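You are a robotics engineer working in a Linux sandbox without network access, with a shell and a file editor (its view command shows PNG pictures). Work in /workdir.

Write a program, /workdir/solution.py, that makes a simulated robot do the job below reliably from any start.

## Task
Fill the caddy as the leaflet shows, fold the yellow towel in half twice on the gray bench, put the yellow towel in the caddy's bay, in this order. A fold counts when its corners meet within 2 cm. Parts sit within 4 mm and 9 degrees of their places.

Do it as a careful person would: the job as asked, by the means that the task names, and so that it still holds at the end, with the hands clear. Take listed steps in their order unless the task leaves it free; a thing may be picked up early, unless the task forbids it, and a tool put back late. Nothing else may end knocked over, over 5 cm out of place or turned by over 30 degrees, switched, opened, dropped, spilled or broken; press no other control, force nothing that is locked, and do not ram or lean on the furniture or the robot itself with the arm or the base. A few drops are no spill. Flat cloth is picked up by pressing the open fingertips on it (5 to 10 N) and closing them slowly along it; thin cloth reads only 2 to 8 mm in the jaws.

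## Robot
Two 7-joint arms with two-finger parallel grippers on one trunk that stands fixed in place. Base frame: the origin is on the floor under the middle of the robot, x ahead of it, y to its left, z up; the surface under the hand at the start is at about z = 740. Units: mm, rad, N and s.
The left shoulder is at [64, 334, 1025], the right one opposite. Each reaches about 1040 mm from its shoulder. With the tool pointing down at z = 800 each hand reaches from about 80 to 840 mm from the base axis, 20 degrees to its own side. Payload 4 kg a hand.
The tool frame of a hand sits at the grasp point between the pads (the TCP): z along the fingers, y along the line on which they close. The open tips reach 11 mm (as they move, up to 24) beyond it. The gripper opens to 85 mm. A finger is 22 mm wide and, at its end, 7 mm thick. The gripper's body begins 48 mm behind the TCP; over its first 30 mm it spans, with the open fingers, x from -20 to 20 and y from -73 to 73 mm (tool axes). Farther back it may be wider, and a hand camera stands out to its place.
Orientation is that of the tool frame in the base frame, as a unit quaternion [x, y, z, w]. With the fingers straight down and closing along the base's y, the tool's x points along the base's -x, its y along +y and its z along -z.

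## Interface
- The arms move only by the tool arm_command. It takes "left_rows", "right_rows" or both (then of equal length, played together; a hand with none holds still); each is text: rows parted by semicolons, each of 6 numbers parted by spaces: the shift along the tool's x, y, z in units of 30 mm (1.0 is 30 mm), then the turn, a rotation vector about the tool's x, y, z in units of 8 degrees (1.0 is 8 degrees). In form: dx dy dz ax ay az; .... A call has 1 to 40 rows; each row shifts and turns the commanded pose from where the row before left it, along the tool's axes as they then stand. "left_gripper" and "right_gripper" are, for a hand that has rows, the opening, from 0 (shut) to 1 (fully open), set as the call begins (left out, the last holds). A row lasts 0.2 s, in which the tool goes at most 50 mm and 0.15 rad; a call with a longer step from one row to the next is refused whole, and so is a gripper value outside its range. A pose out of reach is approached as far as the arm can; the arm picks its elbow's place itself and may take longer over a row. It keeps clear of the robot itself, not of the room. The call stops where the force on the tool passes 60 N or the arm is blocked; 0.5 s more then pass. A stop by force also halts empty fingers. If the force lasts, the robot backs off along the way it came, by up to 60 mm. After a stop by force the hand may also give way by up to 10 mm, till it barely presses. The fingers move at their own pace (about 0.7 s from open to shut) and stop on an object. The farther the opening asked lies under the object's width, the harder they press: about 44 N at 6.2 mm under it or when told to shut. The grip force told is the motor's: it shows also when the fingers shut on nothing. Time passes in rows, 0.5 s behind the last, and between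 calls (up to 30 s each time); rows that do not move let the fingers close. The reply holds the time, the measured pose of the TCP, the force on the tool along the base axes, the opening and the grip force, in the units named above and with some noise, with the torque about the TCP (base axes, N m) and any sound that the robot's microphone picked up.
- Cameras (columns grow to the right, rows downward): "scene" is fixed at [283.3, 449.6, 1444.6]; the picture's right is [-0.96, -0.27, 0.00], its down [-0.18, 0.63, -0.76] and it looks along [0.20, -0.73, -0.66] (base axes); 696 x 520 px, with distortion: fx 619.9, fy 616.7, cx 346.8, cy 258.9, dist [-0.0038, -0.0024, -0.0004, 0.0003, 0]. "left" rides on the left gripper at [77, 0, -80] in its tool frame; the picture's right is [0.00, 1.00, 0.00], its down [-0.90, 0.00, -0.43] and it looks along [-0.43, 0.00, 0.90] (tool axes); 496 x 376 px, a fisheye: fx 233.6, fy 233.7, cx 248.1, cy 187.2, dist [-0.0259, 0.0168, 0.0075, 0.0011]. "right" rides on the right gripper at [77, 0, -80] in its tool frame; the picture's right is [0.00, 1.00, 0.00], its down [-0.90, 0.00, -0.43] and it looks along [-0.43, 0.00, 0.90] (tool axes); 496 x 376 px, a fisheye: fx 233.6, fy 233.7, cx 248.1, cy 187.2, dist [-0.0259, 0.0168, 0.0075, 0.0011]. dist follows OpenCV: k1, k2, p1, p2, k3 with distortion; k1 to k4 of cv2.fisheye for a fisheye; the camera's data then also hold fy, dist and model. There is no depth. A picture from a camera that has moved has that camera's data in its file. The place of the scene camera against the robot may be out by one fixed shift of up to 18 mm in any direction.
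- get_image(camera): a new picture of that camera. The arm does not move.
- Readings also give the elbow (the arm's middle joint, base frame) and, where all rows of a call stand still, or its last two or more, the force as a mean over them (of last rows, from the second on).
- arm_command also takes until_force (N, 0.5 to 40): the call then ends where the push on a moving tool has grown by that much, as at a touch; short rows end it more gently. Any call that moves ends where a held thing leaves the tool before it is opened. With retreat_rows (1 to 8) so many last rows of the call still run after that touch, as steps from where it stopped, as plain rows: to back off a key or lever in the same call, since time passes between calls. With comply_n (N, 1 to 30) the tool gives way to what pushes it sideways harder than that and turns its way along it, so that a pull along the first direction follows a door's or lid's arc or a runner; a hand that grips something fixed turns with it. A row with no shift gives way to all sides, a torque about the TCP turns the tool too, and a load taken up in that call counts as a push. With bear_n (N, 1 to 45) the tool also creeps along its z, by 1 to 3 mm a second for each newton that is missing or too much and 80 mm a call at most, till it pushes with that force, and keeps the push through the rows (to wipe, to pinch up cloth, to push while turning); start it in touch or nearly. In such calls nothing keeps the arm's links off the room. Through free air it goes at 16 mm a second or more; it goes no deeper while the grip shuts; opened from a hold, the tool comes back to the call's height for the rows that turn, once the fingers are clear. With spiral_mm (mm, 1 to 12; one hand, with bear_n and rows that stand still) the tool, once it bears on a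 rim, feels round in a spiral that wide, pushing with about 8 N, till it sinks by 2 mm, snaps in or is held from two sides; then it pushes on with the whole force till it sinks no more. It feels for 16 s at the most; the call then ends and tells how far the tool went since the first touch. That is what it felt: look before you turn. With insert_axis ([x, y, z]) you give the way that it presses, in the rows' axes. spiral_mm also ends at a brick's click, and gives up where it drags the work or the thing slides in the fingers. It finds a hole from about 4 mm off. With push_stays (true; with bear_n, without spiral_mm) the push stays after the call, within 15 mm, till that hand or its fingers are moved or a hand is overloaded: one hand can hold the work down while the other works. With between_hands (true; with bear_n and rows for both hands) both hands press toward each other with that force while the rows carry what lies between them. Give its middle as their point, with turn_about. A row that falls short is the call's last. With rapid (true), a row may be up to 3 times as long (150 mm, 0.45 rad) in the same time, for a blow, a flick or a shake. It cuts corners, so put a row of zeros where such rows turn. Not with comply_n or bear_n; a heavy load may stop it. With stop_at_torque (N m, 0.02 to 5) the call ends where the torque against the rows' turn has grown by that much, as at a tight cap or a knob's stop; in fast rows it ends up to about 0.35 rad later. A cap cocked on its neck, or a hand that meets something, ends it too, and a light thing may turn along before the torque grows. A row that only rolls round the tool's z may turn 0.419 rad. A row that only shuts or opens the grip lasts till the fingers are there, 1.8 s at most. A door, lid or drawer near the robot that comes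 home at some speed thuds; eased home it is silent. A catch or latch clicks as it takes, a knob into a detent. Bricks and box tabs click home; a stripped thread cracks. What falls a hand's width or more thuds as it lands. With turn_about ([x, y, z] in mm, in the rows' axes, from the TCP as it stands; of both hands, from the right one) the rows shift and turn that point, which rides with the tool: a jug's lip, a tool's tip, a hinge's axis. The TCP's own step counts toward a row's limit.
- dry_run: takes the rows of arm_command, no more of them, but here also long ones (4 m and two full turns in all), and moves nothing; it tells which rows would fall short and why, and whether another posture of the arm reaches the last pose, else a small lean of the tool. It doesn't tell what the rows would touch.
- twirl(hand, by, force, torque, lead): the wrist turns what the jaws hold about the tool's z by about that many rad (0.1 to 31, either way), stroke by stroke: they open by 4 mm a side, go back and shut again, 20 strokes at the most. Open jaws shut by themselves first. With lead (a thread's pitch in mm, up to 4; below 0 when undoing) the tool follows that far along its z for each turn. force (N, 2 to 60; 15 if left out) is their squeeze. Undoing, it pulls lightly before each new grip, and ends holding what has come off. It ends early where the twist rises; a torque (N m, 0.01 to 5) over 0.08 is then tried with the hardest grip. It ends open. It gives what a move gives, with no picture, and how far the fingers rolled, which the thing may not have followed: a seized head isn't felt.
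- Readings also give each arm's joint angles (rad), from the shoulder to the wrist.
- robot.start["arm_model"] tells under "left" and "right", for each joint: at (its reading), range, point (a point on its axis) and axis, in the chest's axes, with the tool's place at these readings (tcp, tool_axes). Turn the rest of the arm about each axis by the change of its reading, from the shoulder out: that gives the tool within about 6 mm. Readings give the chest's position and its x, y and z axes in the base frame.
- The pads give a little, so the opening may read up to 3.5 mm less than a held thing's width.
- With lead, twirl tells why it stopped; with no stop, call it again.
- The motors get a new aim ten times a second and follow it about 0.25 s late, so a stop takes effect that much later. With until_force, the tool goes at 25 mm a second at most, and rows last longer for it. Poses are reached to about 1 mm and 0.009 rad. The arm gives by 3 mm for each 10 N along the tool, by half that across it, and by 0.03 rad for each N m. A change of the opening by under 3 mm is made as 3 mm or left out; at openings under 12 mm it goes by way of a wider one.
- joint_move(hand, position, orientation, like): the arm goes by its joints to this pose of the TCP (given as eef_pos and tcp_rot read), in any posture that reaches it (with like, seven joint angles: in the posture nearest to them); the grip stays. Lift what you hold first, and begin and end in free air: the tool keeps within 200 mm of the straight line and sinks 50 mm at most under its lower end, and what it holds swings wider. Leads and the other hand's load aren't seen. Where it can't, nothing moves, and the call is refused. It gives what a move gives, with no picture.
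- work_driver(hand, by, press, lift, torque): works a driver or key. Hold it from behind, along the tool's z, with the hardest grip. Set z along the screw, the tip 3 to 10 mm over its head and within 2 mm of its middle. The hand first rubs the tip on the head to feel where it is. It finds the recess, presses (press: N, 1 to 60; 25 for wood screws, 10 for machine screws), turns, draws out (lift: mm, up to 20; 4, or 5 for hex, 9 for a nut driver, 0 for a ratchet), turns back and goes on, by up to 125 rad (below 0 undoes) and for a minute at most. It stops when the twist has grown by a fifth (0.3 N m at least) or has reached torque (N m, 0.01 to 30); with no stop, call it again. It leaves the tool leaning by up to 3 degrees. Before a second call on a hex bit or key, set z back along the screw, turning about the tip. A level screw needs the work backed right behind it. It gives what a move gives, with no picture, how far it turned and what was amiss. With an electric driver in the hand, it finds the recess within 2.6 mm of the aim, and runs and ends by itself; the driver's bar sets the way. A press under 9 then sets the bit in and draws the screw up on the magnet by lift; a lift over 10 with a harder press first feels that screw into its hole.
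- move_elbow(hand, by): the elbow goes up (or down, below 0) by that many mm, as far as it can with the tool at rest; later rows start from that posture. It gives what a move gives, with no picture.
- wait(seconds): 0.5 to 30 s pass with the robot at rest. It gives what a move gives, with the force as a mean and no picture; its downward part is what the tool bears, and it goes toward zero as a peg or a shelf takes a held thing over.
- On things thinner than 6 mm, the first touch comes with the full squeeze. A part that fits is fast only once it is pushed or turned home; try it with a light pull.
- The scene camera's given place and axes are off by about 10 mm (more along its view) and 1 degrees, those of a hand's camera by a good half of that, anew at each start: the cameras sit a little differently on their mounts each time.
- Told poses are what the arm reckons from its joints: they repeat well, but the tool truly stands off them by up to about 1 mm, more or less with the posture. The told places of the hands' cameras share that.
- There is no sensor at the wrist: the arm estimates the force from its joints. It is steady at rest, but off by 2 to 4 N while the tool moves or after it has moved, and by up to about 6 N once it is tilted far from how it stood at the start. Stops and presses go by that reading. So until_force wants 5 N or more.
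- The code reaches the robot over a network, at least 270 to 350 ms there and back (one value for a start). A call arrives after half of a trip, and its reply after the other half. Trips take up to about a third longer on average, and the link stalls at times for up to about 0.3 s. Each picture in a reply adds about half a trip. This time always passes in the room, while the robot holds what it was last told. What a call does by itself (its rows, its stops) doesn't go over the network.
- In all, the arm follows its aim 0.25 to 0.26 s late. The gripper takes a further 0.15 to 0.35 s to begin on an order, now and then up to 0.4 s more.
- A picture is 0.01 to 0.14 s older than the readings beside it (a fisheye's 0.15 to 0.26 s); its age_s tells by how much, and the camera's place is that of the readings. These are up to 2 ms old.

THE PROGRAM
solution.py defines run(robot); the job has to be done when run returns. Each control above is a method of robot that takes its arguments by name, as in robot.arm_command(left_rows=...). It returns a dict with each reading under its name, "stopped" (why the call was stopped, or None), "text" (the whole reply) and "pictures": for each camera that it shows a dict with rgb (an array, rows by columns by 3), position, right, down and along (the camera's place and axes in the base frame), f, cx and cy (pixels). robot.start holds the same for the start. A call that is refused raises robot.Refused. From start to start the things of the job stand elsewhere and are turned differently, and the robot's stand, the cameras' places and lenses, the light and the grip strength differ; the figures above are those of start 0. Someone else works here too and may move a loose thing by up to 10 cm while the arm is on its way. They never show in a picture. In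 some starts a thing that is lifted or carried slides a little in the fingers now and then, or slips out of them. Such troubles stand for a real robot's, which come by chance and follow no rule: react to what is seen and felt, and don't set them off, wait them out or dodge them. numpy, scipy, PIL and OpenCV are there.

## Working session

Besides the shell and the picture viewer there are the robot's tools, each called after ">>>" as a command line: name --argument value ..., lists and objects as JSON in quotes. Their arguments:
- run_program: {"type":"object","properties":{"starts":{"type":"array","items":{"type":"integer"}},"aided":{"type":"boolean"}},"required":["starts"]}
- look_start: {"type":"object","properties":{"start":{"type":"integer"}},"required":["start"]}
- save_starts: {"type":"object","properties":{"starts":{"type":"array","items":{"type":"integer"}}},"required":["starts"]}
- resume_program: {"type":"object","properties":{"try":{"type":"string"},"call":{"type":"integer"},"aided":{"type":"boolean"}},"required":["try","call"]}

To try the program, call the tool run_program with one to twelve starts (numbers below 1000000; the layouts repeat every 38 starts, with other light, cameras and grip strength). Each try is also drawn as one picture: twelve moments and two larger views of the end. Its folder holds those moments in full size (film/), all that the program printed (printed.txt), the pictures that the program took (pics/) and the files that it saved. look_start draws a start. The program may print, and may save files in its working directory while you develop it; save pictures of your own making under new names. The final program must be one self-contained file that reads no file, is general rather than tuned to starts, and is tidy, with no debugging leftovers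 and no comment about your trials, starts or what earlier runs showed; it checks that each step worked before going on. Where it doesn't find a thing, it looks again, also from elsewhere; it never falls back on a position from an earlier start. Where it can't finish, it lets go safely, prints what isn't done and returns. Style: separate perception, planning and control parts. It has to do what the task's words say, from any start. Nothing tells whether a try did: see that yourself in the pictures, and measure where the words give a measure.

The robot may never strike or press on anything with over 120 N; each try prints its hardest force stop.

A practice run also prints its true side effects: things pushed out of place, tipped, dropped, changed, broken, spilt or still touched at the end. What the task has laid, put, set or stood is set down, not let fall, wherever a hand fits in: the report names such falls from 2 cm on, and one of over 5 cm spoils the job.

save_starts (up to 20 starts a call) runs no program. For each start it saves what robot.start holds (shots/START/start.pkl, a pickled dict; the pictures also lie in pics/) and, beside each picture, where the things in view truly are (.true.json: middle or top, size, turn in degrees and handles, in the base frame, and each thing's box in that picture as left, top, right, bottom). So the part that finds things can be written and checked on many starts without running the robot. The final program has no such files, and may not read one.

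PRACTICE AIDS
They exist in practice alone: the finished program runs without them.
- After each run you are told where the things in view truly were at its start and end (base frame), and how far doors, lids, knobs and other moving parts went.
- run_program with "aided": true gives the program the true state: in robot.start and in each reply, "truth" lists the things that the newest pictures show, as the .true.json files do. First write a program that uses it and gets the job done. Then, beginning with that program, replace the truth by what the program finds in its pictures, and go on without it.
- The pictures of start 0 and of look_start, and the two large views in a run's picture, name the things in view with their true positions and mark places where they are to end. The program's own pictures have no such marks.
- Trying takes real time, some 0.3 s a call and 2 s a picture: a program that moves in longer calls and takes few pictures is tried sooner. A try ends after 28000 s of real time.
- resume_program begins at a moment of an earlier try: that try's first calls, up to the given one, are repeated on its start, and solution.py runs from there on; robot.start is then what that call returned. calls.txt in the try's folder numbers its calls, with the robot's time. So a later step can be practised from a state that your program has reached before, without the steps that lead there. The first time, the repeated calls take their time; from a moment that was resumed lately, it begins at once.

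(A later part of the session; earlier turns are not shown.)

```bash
cd /workdir; ls; wc -l src/*; cat build.sh; cat src/46_fold.py
```

```text
__pycache__
build.sh
camlib.py
dev.py
exp
kin.py
lg.sh
lib0.py
lib1.py
montage.py
pics
rs.sh
runs
sheet.py
shots
solution.py
src
start0
tab.py
tmp
top.py
vw.py
    11 src/00_head.py
   110 src/10_geom.py
   150 src/15_models.py
   179 src/20_view.py
   235 src/22_furniture.py
   293 src/24_parts.py
   190 src/26_scene.py
   169 src/28_towel.py
   106 src/30_kin.py
    98 src/32_room.py
   195 src/34_grips.py
   218 src/36_cloth.py
   158 src/40_arm.py
   124 src/42_survey.py
   181 src/44_pack.py
   332 src/46_fold.py
    33 src/50_job.py
    39 src/90_dev.py
  2821 total
#!/bin/bash
# build.sh [experiment...]: concatenate the sources into solution.py
cd /workdir
if [ -n "$1" ]; then cat $(ls src/[0-8]*.py) src/90_dev.py $(for e in "$@"; do echo exp/$e.py; done) > solution.py; else cat $(ls src/[0-8]*.py) > solution.py; fi
python3 -m py_compile solution.py && wc -l solution.py
python3 tmp/names.py
# ============================================================================
# Control: folding the towel and stowing it
# ============================================================================

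class Folder:
    """Opens the towel out, folds it and lays it in the bay; each step is chosen from a new look at it."""

    def __init__(self, rig, scene):
        self.rig, self.scene = rig, scene
        self.arms = self.left, self.right = rig.left, rig.right
        self.place = scene.caddy.apply(vec(40, 230, 0))  # where the towel is expected
        self.sheet = TOWEL  # its length and width, the way round that it last lay flat
        self.folds = 0
        self.openings = 0   # how often it has been opened out
        self.layings = 0    # how often it may still be laid anew before it is opened out again

    @property
    def site(self):
        return Site(self.scene)

    def fold_and_stow(self):
        troubles = 0
        for _ in range(40):
            try:
                if troubles > 1:
                    troubles = 0
                    self.fetch()
                elif self.advance():
                    return
                troubles = 0
            except (Trouble, self.rig.robot.Refused) as trouble:
                print(f"towel: {trouble}")
                troubles += 1
                self.let_go()
        raise Trouble("the towel could not be folded and laid in the bay")

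    def advance(self):
        """Look at the towel and take the step that it calls for; True once it lies folded in the bay."""
        self.rest(self.left)
        if self.folds == 2:
            watch_caddy(self.right, self.scene)
        outline = self.look(self.place, (400, 330, 270)[self.folds], (3, 5, 10)[self.folds])
        panel, spread = outline.panel(10), outline.area / np.prod(TOWEL)
        hem = best_hem(outline, {arm.side: arm.reach for arm in self.arms})
        if self.folds == 2 and lies_in_bay(outline, self.scene.caddy):
            return True
        while self.folds and not self.is_neat(panel, self.folds):
            self.folds -= 1
        if caddy_gaps(outline.border, self.scene.caddy).min() < 0:
            self.fetch()
        elif self.folds == 2:
            self.stow(panel)
        elif self.folds == 1:
            self.fold_strip(panel)
        elif self.is_neat(panel, 0):
            self.fold_sheet(panel)
        elif self.layings > 0 and spread > 0.42 and hem.flaw < 70:
            self.layings -= 1 if spread > 0.6 else 2
            self.lay_anew(hem)
        else:
            self.open_out(outline)
        return False

    def is_neat(self, panel, folds):
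        return misfit(panel, self.sheet, folds) < 1 + 0.1 * max(self.openings - 2, 0)

    def clear_caddy(self):
        """Take the towel away if it lies on the caddy or close by it."""
        if caddy_gaps(self.look(self.place, 380, 15).border, self.scene.caddy).min() < 20:
            self.fetch()

    # ---- the steps

    def fetch(self):
        """Take the towel from wherever it lies and draw it out on the site."""
        arm, site = self.right, self.site
        self.rest(self.left)
        self.folds = self.layings = 0
        outline = self.look(self.place, 380, 15)
        self.lift_heap(arm, outline, heap_tip(outline, self.scene))
        self.lay({arm: Hold(facing=70)}, trailing(site.at(75, 220), site.at(330, 60)), 40)
        self.place = site.at(200, 140)

    def open_out(self, outline):
        """Get two opposite corners in hand, then two neighbouring ones, and lay the towel flat by these."""
        site = self.site
        self.place = site.at(200, 170)
        self.openings += 1
        holds = self.pair(min(self.take_opposite_corners(outline) + 60, 372) / 2, -90)
        self.convey(holds, [Station(site.at(100, 170, 310))] + laying(Station(site.at(290, 200, 12)), 200)[6:])
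        self.release([self.right], 40)
        triangle = self.look(site.at(130, 200), 270, 3, whole=False)
        edge, half = pair_pinch(self.fingertips(self.left), triangle.farthest_along(165))
        self.pinch({self.right: Hold(14 - half, 90)}, edge.moved(9, lean=2), 28)
        self.lay_flat(self.pair(half - 7), edge, 272)
        self.layings = 4

    def take_opposite_corners(self, outline):
        """Hang the towel from one hand and catch its lowest corner with the other, by turns; tells the last length."""
        tip, top = heap_tip(outline, self.scene), self.site.overhead
        holder = self.left if tip[1] > self.site.at(0, 170)[1] else self.right
        self.rest(self.rig.other(holder))
        self.lift_heap(holder, outline, tip)
        length = self.catch_lowest(self.rig.other(holder))
        for turn in range(4):
            sure = turn > 0 or self.openings == 1
            holder = self.hand_over(holder, length)
            length = self.catch_lowest(self.rig.other(holder))
            if sure and length > 0.63 * np.hypot(*TOWEL):
                middle = top - length / 2 * UP
                self.convey({arm: level_hold(arm.side, length / 2 - 10) for arm in self.arms},
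                            wheeling(middle, at_height(middle, 1120), (90 * SIDES[holder.side], 0)), 40)
                return length
        raise Trouble("no two opposite corners were found")

    def lift_heap(self, arm, outline, tip):
        station, hold = tip_pinch(outline, tip, 22, 20)
        self.pinch({arm: hold}, station, 40)
        self.convey({arm: Hold()}, [Station(station.point + 380 * UP)], 40)

    def catch_lowest(self, arm):
        """Grip the lowest tip of the towel that hangs from the other hand; tells how far below that hand it was."""
        holder, hold, top = self.rig.other(arm), level_hold(arm.side), self.site.overhead
        ahead, aside = heading(hold.facing + 180), heading(hold.facing + 90)
        for turn, depth in ((0, 21), (-25, 36), (18, 36)):
            self.convey({holder: level_hold(holder.side)}, [Station(top, turn * SIDES[holder.side])], 40, 4)
            views, stand = [], top - 170 * ahead
            for offset in (0, 85, -85):
                length = hanging_length(views[0], top) if views else 350
                station = Station(stand + offset * aside + (42 - length) * UP)
                arm.go(hold.pose(arm.reach, station), Relief(self.scene), FULL_OPENING)
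                views.append(arm.look())
            tip = hanging_tip(views, top, 19)
            if tip is None or tip[2] > top[2] - 190:
                continue
            way = tip + (stand - tip) @ ahead * ahead, tip - 65 * ahead, tip + depth * ahead
            level, before, there = (hold.pose(arm.reach, Station(point)) for point in way)
            arm.move(level, before, there, step=30)
            arm.set_opening(0)
            self.squeeze([arm])
            if self.has_cloth(arm):
                return distance(top, arm.pose.apply(FINGERTIPS))
            arm.move(before, opening=FULL_OPENING)
        raise Trouble("its lowest corner could not be caught")

    def hand_over(self, holder, length):
        """Bring the lower hand to the top, and let the towel hang from it alone; tells that hand."""
        sign, top, half = SIDES[holder.side], self.site.overhead, min(length / 2 - 10, 150)
        self.convey({arm: level_hold(arm.side, half) for arm in self.arms},
                    wheeling(top - length / 2 * UP, top + rot_x(-58 * sign) @ vec(0, sign * half, 0),
                             (90 * sign, -58 * sign)), 40)
        holder.set_opening(FULL_OPENING)
        holder.move(holder.aim.backed(55), settle=0)
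        return self.rig.other(holder)

    def pair(self, half, right_facing=90):
        return {self.left: Hold(half, 90), self.right: Hold(-half, right_facing)}

    def lay_anew(self, hem):
        """Take a spread towel by the ends of a side, hang it and lay it flat."""
        holds = {arm: hem.holds[arm.side] for arm in self.arms}
        self.pinch(holds, hem.station, FOLD_PINCH)
        self.lay_flat(holds, hem.station, 254)

    def lay_flat(self, holds, start, length):
        """Hang the towel by the ends of a hem and lay it in the near right corner of the site."""
        self.convey(holds, turning(start, Station(self.site.at(100, 170, 335)), 0.3), 35, 0)
        half = self.tauten()
        holds = {arm: replace(hold, aside=SIDES[arm.side] * half) for arm, hold in holds.items()}
        self.place = self.site.at(180, 22 + half)
        self.lay(holds, laying(Station(self.site.at(302, 22 + half, 12), 0, -25), length), 16)

    def tauten(self):
        """Draw the hands apart until the cloth between them is taut; tells half their distance."""
        room = max(TOWEL) - 12 - distance(*map(self.fingertips, self.arms))
        self.rig.move({arm: [arm.aim.shifted(SIDES[arm.side] * room / 2 * heading(90))] for arm in self.arms},
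                      2, until_force=6)
        return distance(*map(self.fingertips, self.arms)) / 2 - 2

    def fold_sheet(self, panel):
        """Lift the towel by the middles of two sides, so that it hangs double, and lay it along the site."""
        self.sheet = sheet_size(panel)
        start, half = middle_pinch(panel)
        start = start.moved((self.sheet[0] - 2 - panel.lengths.mean()) / 2)
        holds = {self.left: Hold(half - 13, 90), self.right: Hold(13 - half, 90)}
        self.pinch(holds, start, FOLD_PINCH)
        self.lay_doubled(holds, start, Station(self.site.at(228, 68, 8), -62, -30), self.sheet[0] / 2 - 20)

    def fold_strip(self, panel):
        """Do the same with the halved towel, whose crease lies on the right."""
        start, half = middle_pinch(panel)
        holds = {self.left: Hold(half - 26, 90, -2.5), self.right: Hold(9 - half, -90, -8)}
        opening = FOLD_PINCH
        self.pinch(holds, start, opening, 10)
        if self.left.width < FOUR_LAYERS:
            self.smooth(self.arms, opening)
            opening = WIDE_PINCH
            self.pinch(holds, start, opening, 10)
        self.lay_doubled(holds, start, Station(self.site.at(205, 115, 8), 0, -30), (self.sheet[1] - opening) / 2)

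    def stow(self, panel):
        """Pinch all layers by the last crease, draw the towel into the bay and smooth the pleat out again."""
        arm, lead = self.right, panel.lengths.mean() / 2 - HEM_INSET - 2
        holds, start = {arm: Hold(0, 90)}, Station(panel.middle, panel.direction).moved(lead)
        self.pinch(holds, start, FOLD_PINCH, 10)
        self.place = self.scene.caddy.apply(BAY_MIDDLE)
        self.convey(holds, stowing(start, self.scene.caddy, lead), 13)
        self.smooth([arm], FOLD_PINCH)

    # ---- looking and handling

    def look(self, point, height, thickness, whole=True):
        """The towel's outline, seen from over a point and, if need be, from elsewhere too."""
        arm, views = self.right, []
        elsewhere = [self.site.at(200, 200), self.scene.caddy.p, self.site.at(100, 0), self.site.at(300, 100)]
        for _ in range(6):
            arm.go(overlook(arm.reach, at_height(point, BENCH_Z + height)), Relief(self.scene), FULL_OPENING)
            views.append(arm.look())
            outline = find_towel(views, self.scene, thickness)
            if outline is None and elsewhere:
                point, height = elsewhere.pop(0), 400
            elif outline is not None and whole and len(outline.cut) and len(views) < 4:
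                point = (outline.cut.mean(axis=0) + outline.middle) / 2
            elif outline is not None:
                self.place = outline.middle
                return outline
        raise Trouble("the towel was not found")

    def rest(self, arm):
        pose = rest_pose(arm.reach, self.site, arm.side)
        if not arm.is_at(pose):
            arm.go(pose, Relief(self.scene))

    @staticmethod
    def fingertips(arm):
        return at_height(arm.pose.apply(FINGERTIPS), BENCH_Z)

    @staticmethod
    def has_cloth(arm):
        return 0.3 < arm.width < 16

    def pinch(self, holds, station, opening, force=7, sweep=0.0):
        """Pinch the cloth at a station; a hand that misses it tries again with its fingers wider apart."""
        for arm in sorted(holds, key=lambda arm: arm is self.left):
            arm.go(holds[arm].pose(arm.reach, station.moved(up=75), opening), Relief(self.scene), opening)
        empty = list(holds)
        for width in np.maximum(opening, (0, 44, WIDE_PINCH)):
            self.gather({arm: holds[arm].pose(arm.reach, station.moved(up=8), width, 0.05) for arm in empty},
                        width, force, sweep * heading(station.direction))
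            empty = [arm for arm in empty if not self.has_cloth(arm)]
            if not empty:
                self.rig.move({arm: [arm.aim.shifted(14 * UP)] for arm in holds}, settle=0)
                return
        self.release([arm for arm in self.arms if arm in holds or self.has_cloth(arm)], opening)
        raise Trouble("the fingers did not catch it")

    def gather(self, poses, opening, force, sweep):
        """Press the open fingertips on the cloth and close them along it, shifting by `sweep` meanwhile."""
        self.rig.move({arm: [pose.shifted(45 * UP)] for arm, pose in poses.items()}, 30, opening, 0)
        self.rig.move({arm: [pose] for arm, pose in poses.items()}, until_force=force + 3)
        self.rig.play({arm: [arm.aim] * 6 for arm in poses}, settle=0, bear_n=force)
        rows = round(opening / 4.4) if sweep.any() else 1
        self.rig.play({arm: between(arm.aim, arm.aim.shifted(sweep), rows) for arm in poses}, 0, bear_n=force)
        for arm in poses:
            if arm.width > (5.5, 5.5, 10)[self.folds]:
                self.unjam(arm)
        self.squeeze(list(poses))

    def smooth(self, arms, opening):
        """Draw a pleat out flat by pressing the fingertips down and opening them along the cloth, then rise."""
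        self.rig.move({arm: [arm.aim.shifted(-20 * UP)] for arm in arms}, until_force=7)
        self.rig.play({arm: [arm.aim] * 3 for arm in arms}, settle=0, bear_n=7)
        self.rig.play({arm: [arm.aim] for arm in arms}, opening, 0, bear_n=7)
        self.rig.move({arm: [arm.aim.shifted(80 * UP)] for arm in arms}, 20, settle=0)

    @staticmethod
    def unjam(arm):
        """Tip over a pleat that stands crosswise between the pads and holds them apart."""
        upright = arm.aim
        tipped = upright.turned(rot_vector(0.24 * upright.R[:, 0]), upright.apply(FINGERTIPS)).shifted(3 * UP)
        arm.move(tipped, opening=18)
        arm.set_opening(0)
        arm.move(upright, settle=0)

    def squeeze(self, arms):
        """Ease and shut the fingers again where the cloth has yielded and left them without force."""
        for _ in range(2):
            slack = {arm: [arm.aim] for arm in arms if arm.grip_force < 10}
            for opening in (4.5, 0) if slack else ():
                self.rig.play(slack, opening, 0)

    def convey(self, holds, stations, step=28.0, settle=1):
        """Take held cloth through stations."""
        paths = {arm: [hold.pose(arm.reach, station) for station in stations] for arm, hold in holds.items()}
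        stopped = self.rig.move(paths, step, settle=settle)
        if stopped or not all(arm.is_at(path[-1]) for arm, path in paths.items()):
            raise Trouble(f"the hands did not get it to its place: {stopped or 'out of reach'}")
        if not all(self.has_cloth(arm) for arm in holds):
            raise Trouble("it slipped from the fingers")

    def lay(self, holds, stations, opening):
        self.convey(holds, stations)
        self.release(list(holds), opening)

    def lay_doubled(self, holds, start, last, length):
        """Lift the cloth until it hangs double and so long, let it come to rest, and lay it up to the last station."""
        stations = laying(last, length, 25)
        self.folds, self.layings = self.folds + 1, 0
        self.place = at_height(last.moved(-length / 2).point, BENCH_Z)
        self.lay(holds, turning(start, stations[0], 0) + stations, 16)

    def release(self, arms, opening):
        """Open the fingers, draw them out of the cloth and rise."""
        self.rig.play({arm: [arm.aim] for arm in arms}, opening, 0)
        paths = {}
        for arm in arms:
            clear = arm.pose.backed(35).apply(FINGERTIPS)
            paths[arm] = [leaned(arm.reach, point, arm.pose.R, FINGERTIPS) for point in (clear, clear + 60 * UP)]
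        self.rig.move(paths, 15, settle=0)

    def let_go(self):
        """Open the fingers and withdraw, after laying on the site whatever hangs from them."""
        holder = next(filter(self.has_cloth, self.arms), None)
        for arm in self.arms:
            if arm is not holder and not arm.is_at(rest_pose(arm.reach, self.site, arm.side)):
                self.release([arm], 60)
                self.rest(arm)
        if holder:
            self.place = self.site.at(170, 150)
            height = np.clip(holder.pose.p[2] - BENCH_Z, 150, 330)
            self.lay({holder: Hold(facing=45)}, [Station(self.site.at(110, 170, height)),
                                                 Station(self.site.at(260, 130, 25))], 60)
```

```bash
cd /workdir; cat src/36_cloth.py src/50_job.py; ls exp; cat exp/lab4.py
```

```text
# ============================================================================
# Planning: handling the towel
# ============================================================================

FINGERTIPS = vec(0, 0, fingertip_reach(0))
# After no, one and two folds: by how much a side may be too long, too short or bent, and a corner blunt.
TOLERANCES = ((8, 10, 9, 10), (5.5, 10, 7.5, 10), (9, 18, 11, 14))
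RUN_UP = 125.0  # hanging cloth first grazes the bench this far, so that its hem trails and does not tuck under
HEM_INSET = 36.0  # a pleat this far from a hem flattens again by the hem's weight
FOLD_PINCH, WIDE_PINCH = 42.0, 80.0
FOUR_LAYERS = 3.0  # the least that they read in the jaws


class Site:
    """The free part of the bench left of the caddy; places on it count from its near right corner."""

    def __init__(self, scene):
        front, _, _, left = scene.bench
        x, y = CADDY_HALF
        caddy = scene.caddy.apply(box_corners(-x, x, -y, y, 0, 0))[:, 1].max()
        self.corner = vec(max(front, 280), max(caddy + 45, min(-60, left - 490)), BENCH_Z)

    def at(self, ahead, aside, height=0.0):
        return self.corner + (ahead, aside, height)

    @property
    def overhead(self):
        """Where a hand holds the towel up so that it hangs clear of everything."""
        return vec(520, self.corner[1] + 120, 1395)


@dataclass(frozen=True)
class Station:
    """A point on the way of held cloth, and the way it faces there."""
    point: np.ndarray
    direction: float = 0.0
    lean: float = 0.0  # how far the fingers lean that way
    bank: float = 0.0  # how steeply the line from the right hand to the left one rises

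    def moved(self, ahead=0.0, up=0.0, lean=None):
        point = self.point + ahead * heading(self.direction) + up * UP
        return Station(point, self.direction, self.lean if lean is None else lean)


@dataclass(frozen=True)
class Hold:
    """How a hand stands to a station: how far to its left, with its camera on which side, and leaning toward that."""
    aside: float = 0.0
    facing: float = 0.0
    splay: float = 0.0

    def pose(self, reach, station, opening=0.0, slack=0.14):
        R = rot_z(station.direction) @ rot_y(-station.lean) @ hand_down(self.facing, self.splay)
        point = station.point + rot_z(station.direction) @ rot_x(station.bank) @ vec(0, self.aside, 0)
        return leaned(reach, point, R, fingertip_reach(opening) * UP, slack)


def leaned(reach, point, R, offset, slack=0.14):
    """A tool pose that has its point `offset` at a point, with axes R or tilted as little as the arm needs."""
    angles = np.radians(np.arange(-60, 61, 3))
    tilts = np.array(list(itertools.product(angles, angles)))
    closing = unit(at_height(R[:, 1], 0))
    axes = Rotation.from_rotvec(tilts @ [np.cross(closing, UP), closing]).as_matrix() @ R
    places = point - axes @ offset
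    lack = np.maximum(slack - reach.slack(*reach.joints(places, axes)), 0)
    best = (np.hypot(tilts[:, 0], 1.4 * tilts[:, 1]) + 20 * lack).argmin()
    return Pose(places[best], axes[best])


def overlook(reach, camera):
    """A pose of the right hand from which its camera looks down from a place."""
    return leaned(reach, camera, hand_down(80, 10), CAMERA_AT, 0.2)


def rest_pose(reach, site, side):
    """Where a hand waits while the other works on the site."""
    station = Station(site.at(120, 500, 250), 60) if side == "left" else Station(site.at(100, -230, 300), -20)
    return Hold().pose(reach, station)


def level_hold(side, half=0.0):
    """The hold of a hand that reaches in from its own side with level fingers, its camera underneath."""
    return Hold(SIDES[side] * half, 105 * SIDES[side], -85)


def tip_pinch(outline, tip, inset, facing):
    """The station and hold that pinch a tip of the cloth, with the camera about on the side `facing`."""
    inward = outline.inward(tip)
    return Station(tip + inset * heading(inward), inward), Hold(facing=90 if wrap(facing - inward) > 0 else -90)


def pair_pinch(left, right):
    """The station between two points, facing across the line through them, and half their distance."""
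    return Station((left + right) / 2, wrap(bearing(left - right) - 90)), distance(left, right) / 2


def middle_pinch(panel):
    """The station in the middle of a panel, facing along it, and half its width there."""
    return Station(panel.middle, panel.direction), panel.widths.mean() / 2


@dataclass
class Hem:
    """A side of a spread towel: how little it looks like a true edge, and how to take it."""
    flaw: float
    station: Station
    holds: dict


def hems(outline):
    """Its near and its right side, each between the tips that stick out farthest toward its ends."""
    for ends, facing, doubt in (((135, -140), 90, 0), ((-140, -45), -90, 8)):
        tips = [outline.farthest_along(direction) for direction in ends]
        edge, half = pair_pinch(*tips)
        bend = np.abs((outline.stretch(*tips) - edge.point) @ heading(edge.direction)).max()
        flaw = np.abs(np.subtract(TOWEL, 2 * half + 3)).min() + bend + doubt
        holds = {side: Hold(sign * (half - 12), facing) for side, sign in SIDES.items()}
        yield Hem(flaw, edge.moved(HEM_INSET), holds)


def best_hem(outline, reaches):
    """The soundest side that both hands can take with their fingers well upright."""
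    def cost(hem):
        poses = [hem.holds[side].pose(reach, hem.station) for side, reach in reaches.items()]
        return hem.flaw + 1.5 * max(180 - tilt_of(pose) for pose in poses)

    return min(hems(outline), key=cost)


def caddy_gaps(points, caddy):
    """How far points lie outside the caddy; below 0 inside it."""
    local = np.abs(caddy.local(points)[:, :2]) - CADDY_HALF
    return np.where(local.max(axis=1) > 0, np.linalg.norm(np.maximum(local, 0), axis=1), local.max(axis=1))


def lies_in_bay(outline, caddy):
    x, y, _ = caddy.local(outline.border).T
    inside = x.min() > INSERT_END - 8 and x.max() < CADDY_HALF[0] + 2 and np.abs(y).max() < CADDY_HALF[1] + 2
    return inside and 0.19 < outline.area / np.prod(TOWEL) < 0.3


def heap_tip(outline, scene):
    """A point that sticks out of a heap, away from the caddy's walls and the bench's edge, and toward the right arm."""
    room = np.minimum(np.abs(caddy_gaps(outline.border, scene.caddy)), outline.border[:, 0] - scene.bench[0] + 35)
    out = outline.border - outline.middle
    score = np.linalg.norm(out, axis=1) + 0.3 * out @ heading(200) + 4 * np.minimum(room, 50)
    return outline.border[score.argmax()]


def trailing(start, end):
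    """Stations that hang cloth from one hand over a point, then draw it out along the bench toward another."""
    direction = bearing(end - start)
    last = Station(end, direction).moved(up=15)
    return [Station(start, direction).moved(up=450), last.moved(-25, 10), last]


def wheeling(start, end, banks):
    """Stations that wheel two hands round each other, while their middle goes from one point to another."""
    count = int(abs(banks[1] - banks[0]) / 20) + 2
    return [Station(point, bank=bank) for point, bank in zip(np.linspace(start, end, count), np.linspace(*banks, count))][1:]


def laying(last, length, trail=0.0):
    """Stations that lay hanging cloth of about a length flat on the bench, drawing it up to the last one.

    It first hangs still for a moment, from fingers that lean back by `trail`.
    """
    first = last.moved(-length - RUN_UP, length + 18, -trail)
    return [*[first.moved(up=15)] * 6, first, last.moved(-length, length - 38, -trail),
            last.moved(-length / 2, length / 2 - 25, (last.lean - trail) / 2), last.moved(-25, 3), last]


def turning(start, end, early):
    """Stations that lift cloth at one station and turn it on its way to another; the share `early` while it rises."""
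    turn = wrap(end.direction - start.direction)
    shares = np.linspace(early, 1, int(abs(turn) / 30) + 2)[:-1]
    first = at_height(start.point, end.point[2])
    return [start.moved(up=40, lean=0),
            *(Station(first + (end.point - first) * s, start.direction + turn * s) for s in shares), end]


def stowing(start, caddy, lead):
    """Stations that turn the folded towel on the bench and draw it over the caddy's left wall into the bay.

    The fingers hold it `lead` ahead of its middle.
    """
    def in_caddy(x, y, z, direction):
        return Station(caddy.apply(vec(x, y, z)), caddy.yaw + direction)

    entry = in_caddy(25, 225, 12, -72)
    turn = wrap(entry.direction - start.direction)
    first, last = (station.moved(-lead - 30).point for station in (start, entry))
    swing = [Station(at_height(first + (last - first) * s, entry.point[2]), start.direction + turn * s ** 1.5)
             .moved(lead + 30) for s in np.linspace(0, 1, 6)]
    x = BAY_MIDDLE[0]
    return swing + [in_caddy(x - 20, 195, 60, -76), in_caddy(x, 125, 68, -86), in_caddy(x, 60, 58, -90),
                    in_caddy(x, 10, 38, -90), in_caddy(x, -lead, 20, -90)]


def sheet_size(panel):
    """The towel's length and width, the way round that it lies."""
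    return TOWEL if panel.widths.mean() < np.mean(TOWEL) else TOWEL[::-1]


def misfit(panel, sheet, folds):
    """How far a panel is from a sheet folded so many times, turned a quarter each time; up to 1 it is neat.

    A side that is too long shows layers that do not meet; one that is a little short may only be puffed up.
    An unfolded sheet has the hem by which it was laid turned back; that falls open when it is lifted.
    """
    longer, shorter, stray, blunt = TOLERANCES[folds]
    length, width = (sheet_size(panel), (sheet[1], sheet[0] / 2), (sheet[1] / 2, sheet[0] / 2))[folds]
    if folds == 0:
        length = np.clip(panel.lengths, length - 1.4 * HEM_INSET, length - HEM_INSET)
    excess = np.r_[panel.lengths - length, panel.widths - width]
    return max(excess.max() / longer, -excess.min() / shorter, panel.strays.max() / stray, panel.blunts.max() / blunt)


# ============================================================================
# The job
# ============================================================================

def run(robot):
    rig = Rig(robot)
    undone = ["filling the caddy", "folding the towel and laying it in the bay"]
    try:
        scene, views = survey(rig)
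        folder = Folder(rig, scene)
        folder.clear_caddy()
        find_parts(rig.right, scene, views)
        Packer(rig.right, scene).fill()
        undone.pop(0)
        folder.fold_and_stow()
        undone.pop(0)
    except (Trouble, robot.Refused) as trouble:
        print(f"Not done: {' and '.join(undone)} ({trouble}).")
    withdraw(rig)
    if not undone:
        print("Done: the caddy is filled and the folded towel lies in its bay.")


def withdraw(rig):
    """Leave both hands empty and clear of everything."""
    for arm in (rig.left, rig.right):
        try:
            if arm.holds():
                arm.move(arm.pose.at_height(BENCH_Z), until_force=8)
                arm.set_opening(min(arm.width + 16, FULL_OPENING))
            rise_and_park(arm)
        except (Trouble, rig.robot.Refused) as trouble:
            print(f"The {arm.side} arm is not parked: {trouble}.")
_fh.py
_par.py
_th.py
_tw.py
data1.py
fill.py
full.py
lab1.py
lab2.py
lab3.py
lab4.py
prof.py
q.py
q_trials.py
steps.py
t1.py
t10.py
t11.py
t2.py
t3.py
t4.py
t5.py
t6.py
t7.py
t8.py
t9.py
tr.py
tw.py
def run(robot):
    global FOUR_LAYERS
    if START % 38 == 13: FOUR_LAYERS = 99
    spy = Spy(robot); rig = Rig(spy)
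    def rel(self, tag, direction, pic=False):
        mid = (self.left.pose.apply(FINGERTIPS) + self.right.pose.apply(FINGERTIPS)) / 2
        log(f'!!     {tag}#{spy.n} w{self.left.width}/{self.right.width}', I(Pose(at_height(mid, BENCH_Z), rot_z(direction)).local(corners(spy))))
        if pic: self.left.look()
    def lay_doubled(self, holds, start, last, length):
        stations = laying(last, length, 25)
        self.folds, self.layings = self.folds + 1, 0
        rel(self, 'pinched', start.direction)
        self.convey(holds, turning(start, stations[0], 0) + stations[:5]); rel(self, 'hang', last.direction, True)
        self.place = at_height(last.moved(-length / 2).point, BENCH_Z)
        self.lay(holds, stations[6:], 16)
    Folder.lay_doubled = lay_doubled
    neat = Folder.is_neat
    def lab_neat(self, panel, folds): return misfit(panel, self.sheet, folds) < 1.8 if folds else neat(self, panel, 0)
    Folder.is_neat = lab_neat
    wrapm(Folder, 'smooth', lambda self, r, arms, op: log(f'!!   smoothed#{spy.n}', [a.width for a in arms], spread(spy), I(corners(spy) - self.right.pose.apply(FINGERTIPS))))
    towel_hook(spy, 30, 440)
    try:
        scene, views = survey(rig); folder = Folder(rig, scene)
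        calibrate_camera(rig.right, scene, views); scene.bench = find_bench(views); log('> mount', rig.right.mount.round(2).tolist())
        folder.fold_and_stow(); print('DONE', spread(spy), I(scene.caddy.local(corners(spy))))
        arm = rig.right
        for force, sweep in ((10, -19),):
            if spy.last['time'] > 440: break
            panel = folder.look(folder.place, 270, 16).panel(scene.caddy.yaw - 90)
            holds, start = {arm: Hold(0, 90)}, Station(at_height(panel.middle, FLOOR_Z), panel.direction).moved(panel.lengths.mean() / 2 - 38)
            folder.pinch(holds, start, 42, force, sweep); log('!!   again', force, sweep, spread(spy))
            folder.convey(holds, [start.moved(sweep, 60), start.moved(0, 14)], 13)
            folder.smooth([arm], 42); arm.look()
            print('AGAIN', spread(spy), I(scene.caddy.local(corners(spy))))
    except (Trouble, Enough) as t: print('FAILED', t)
```

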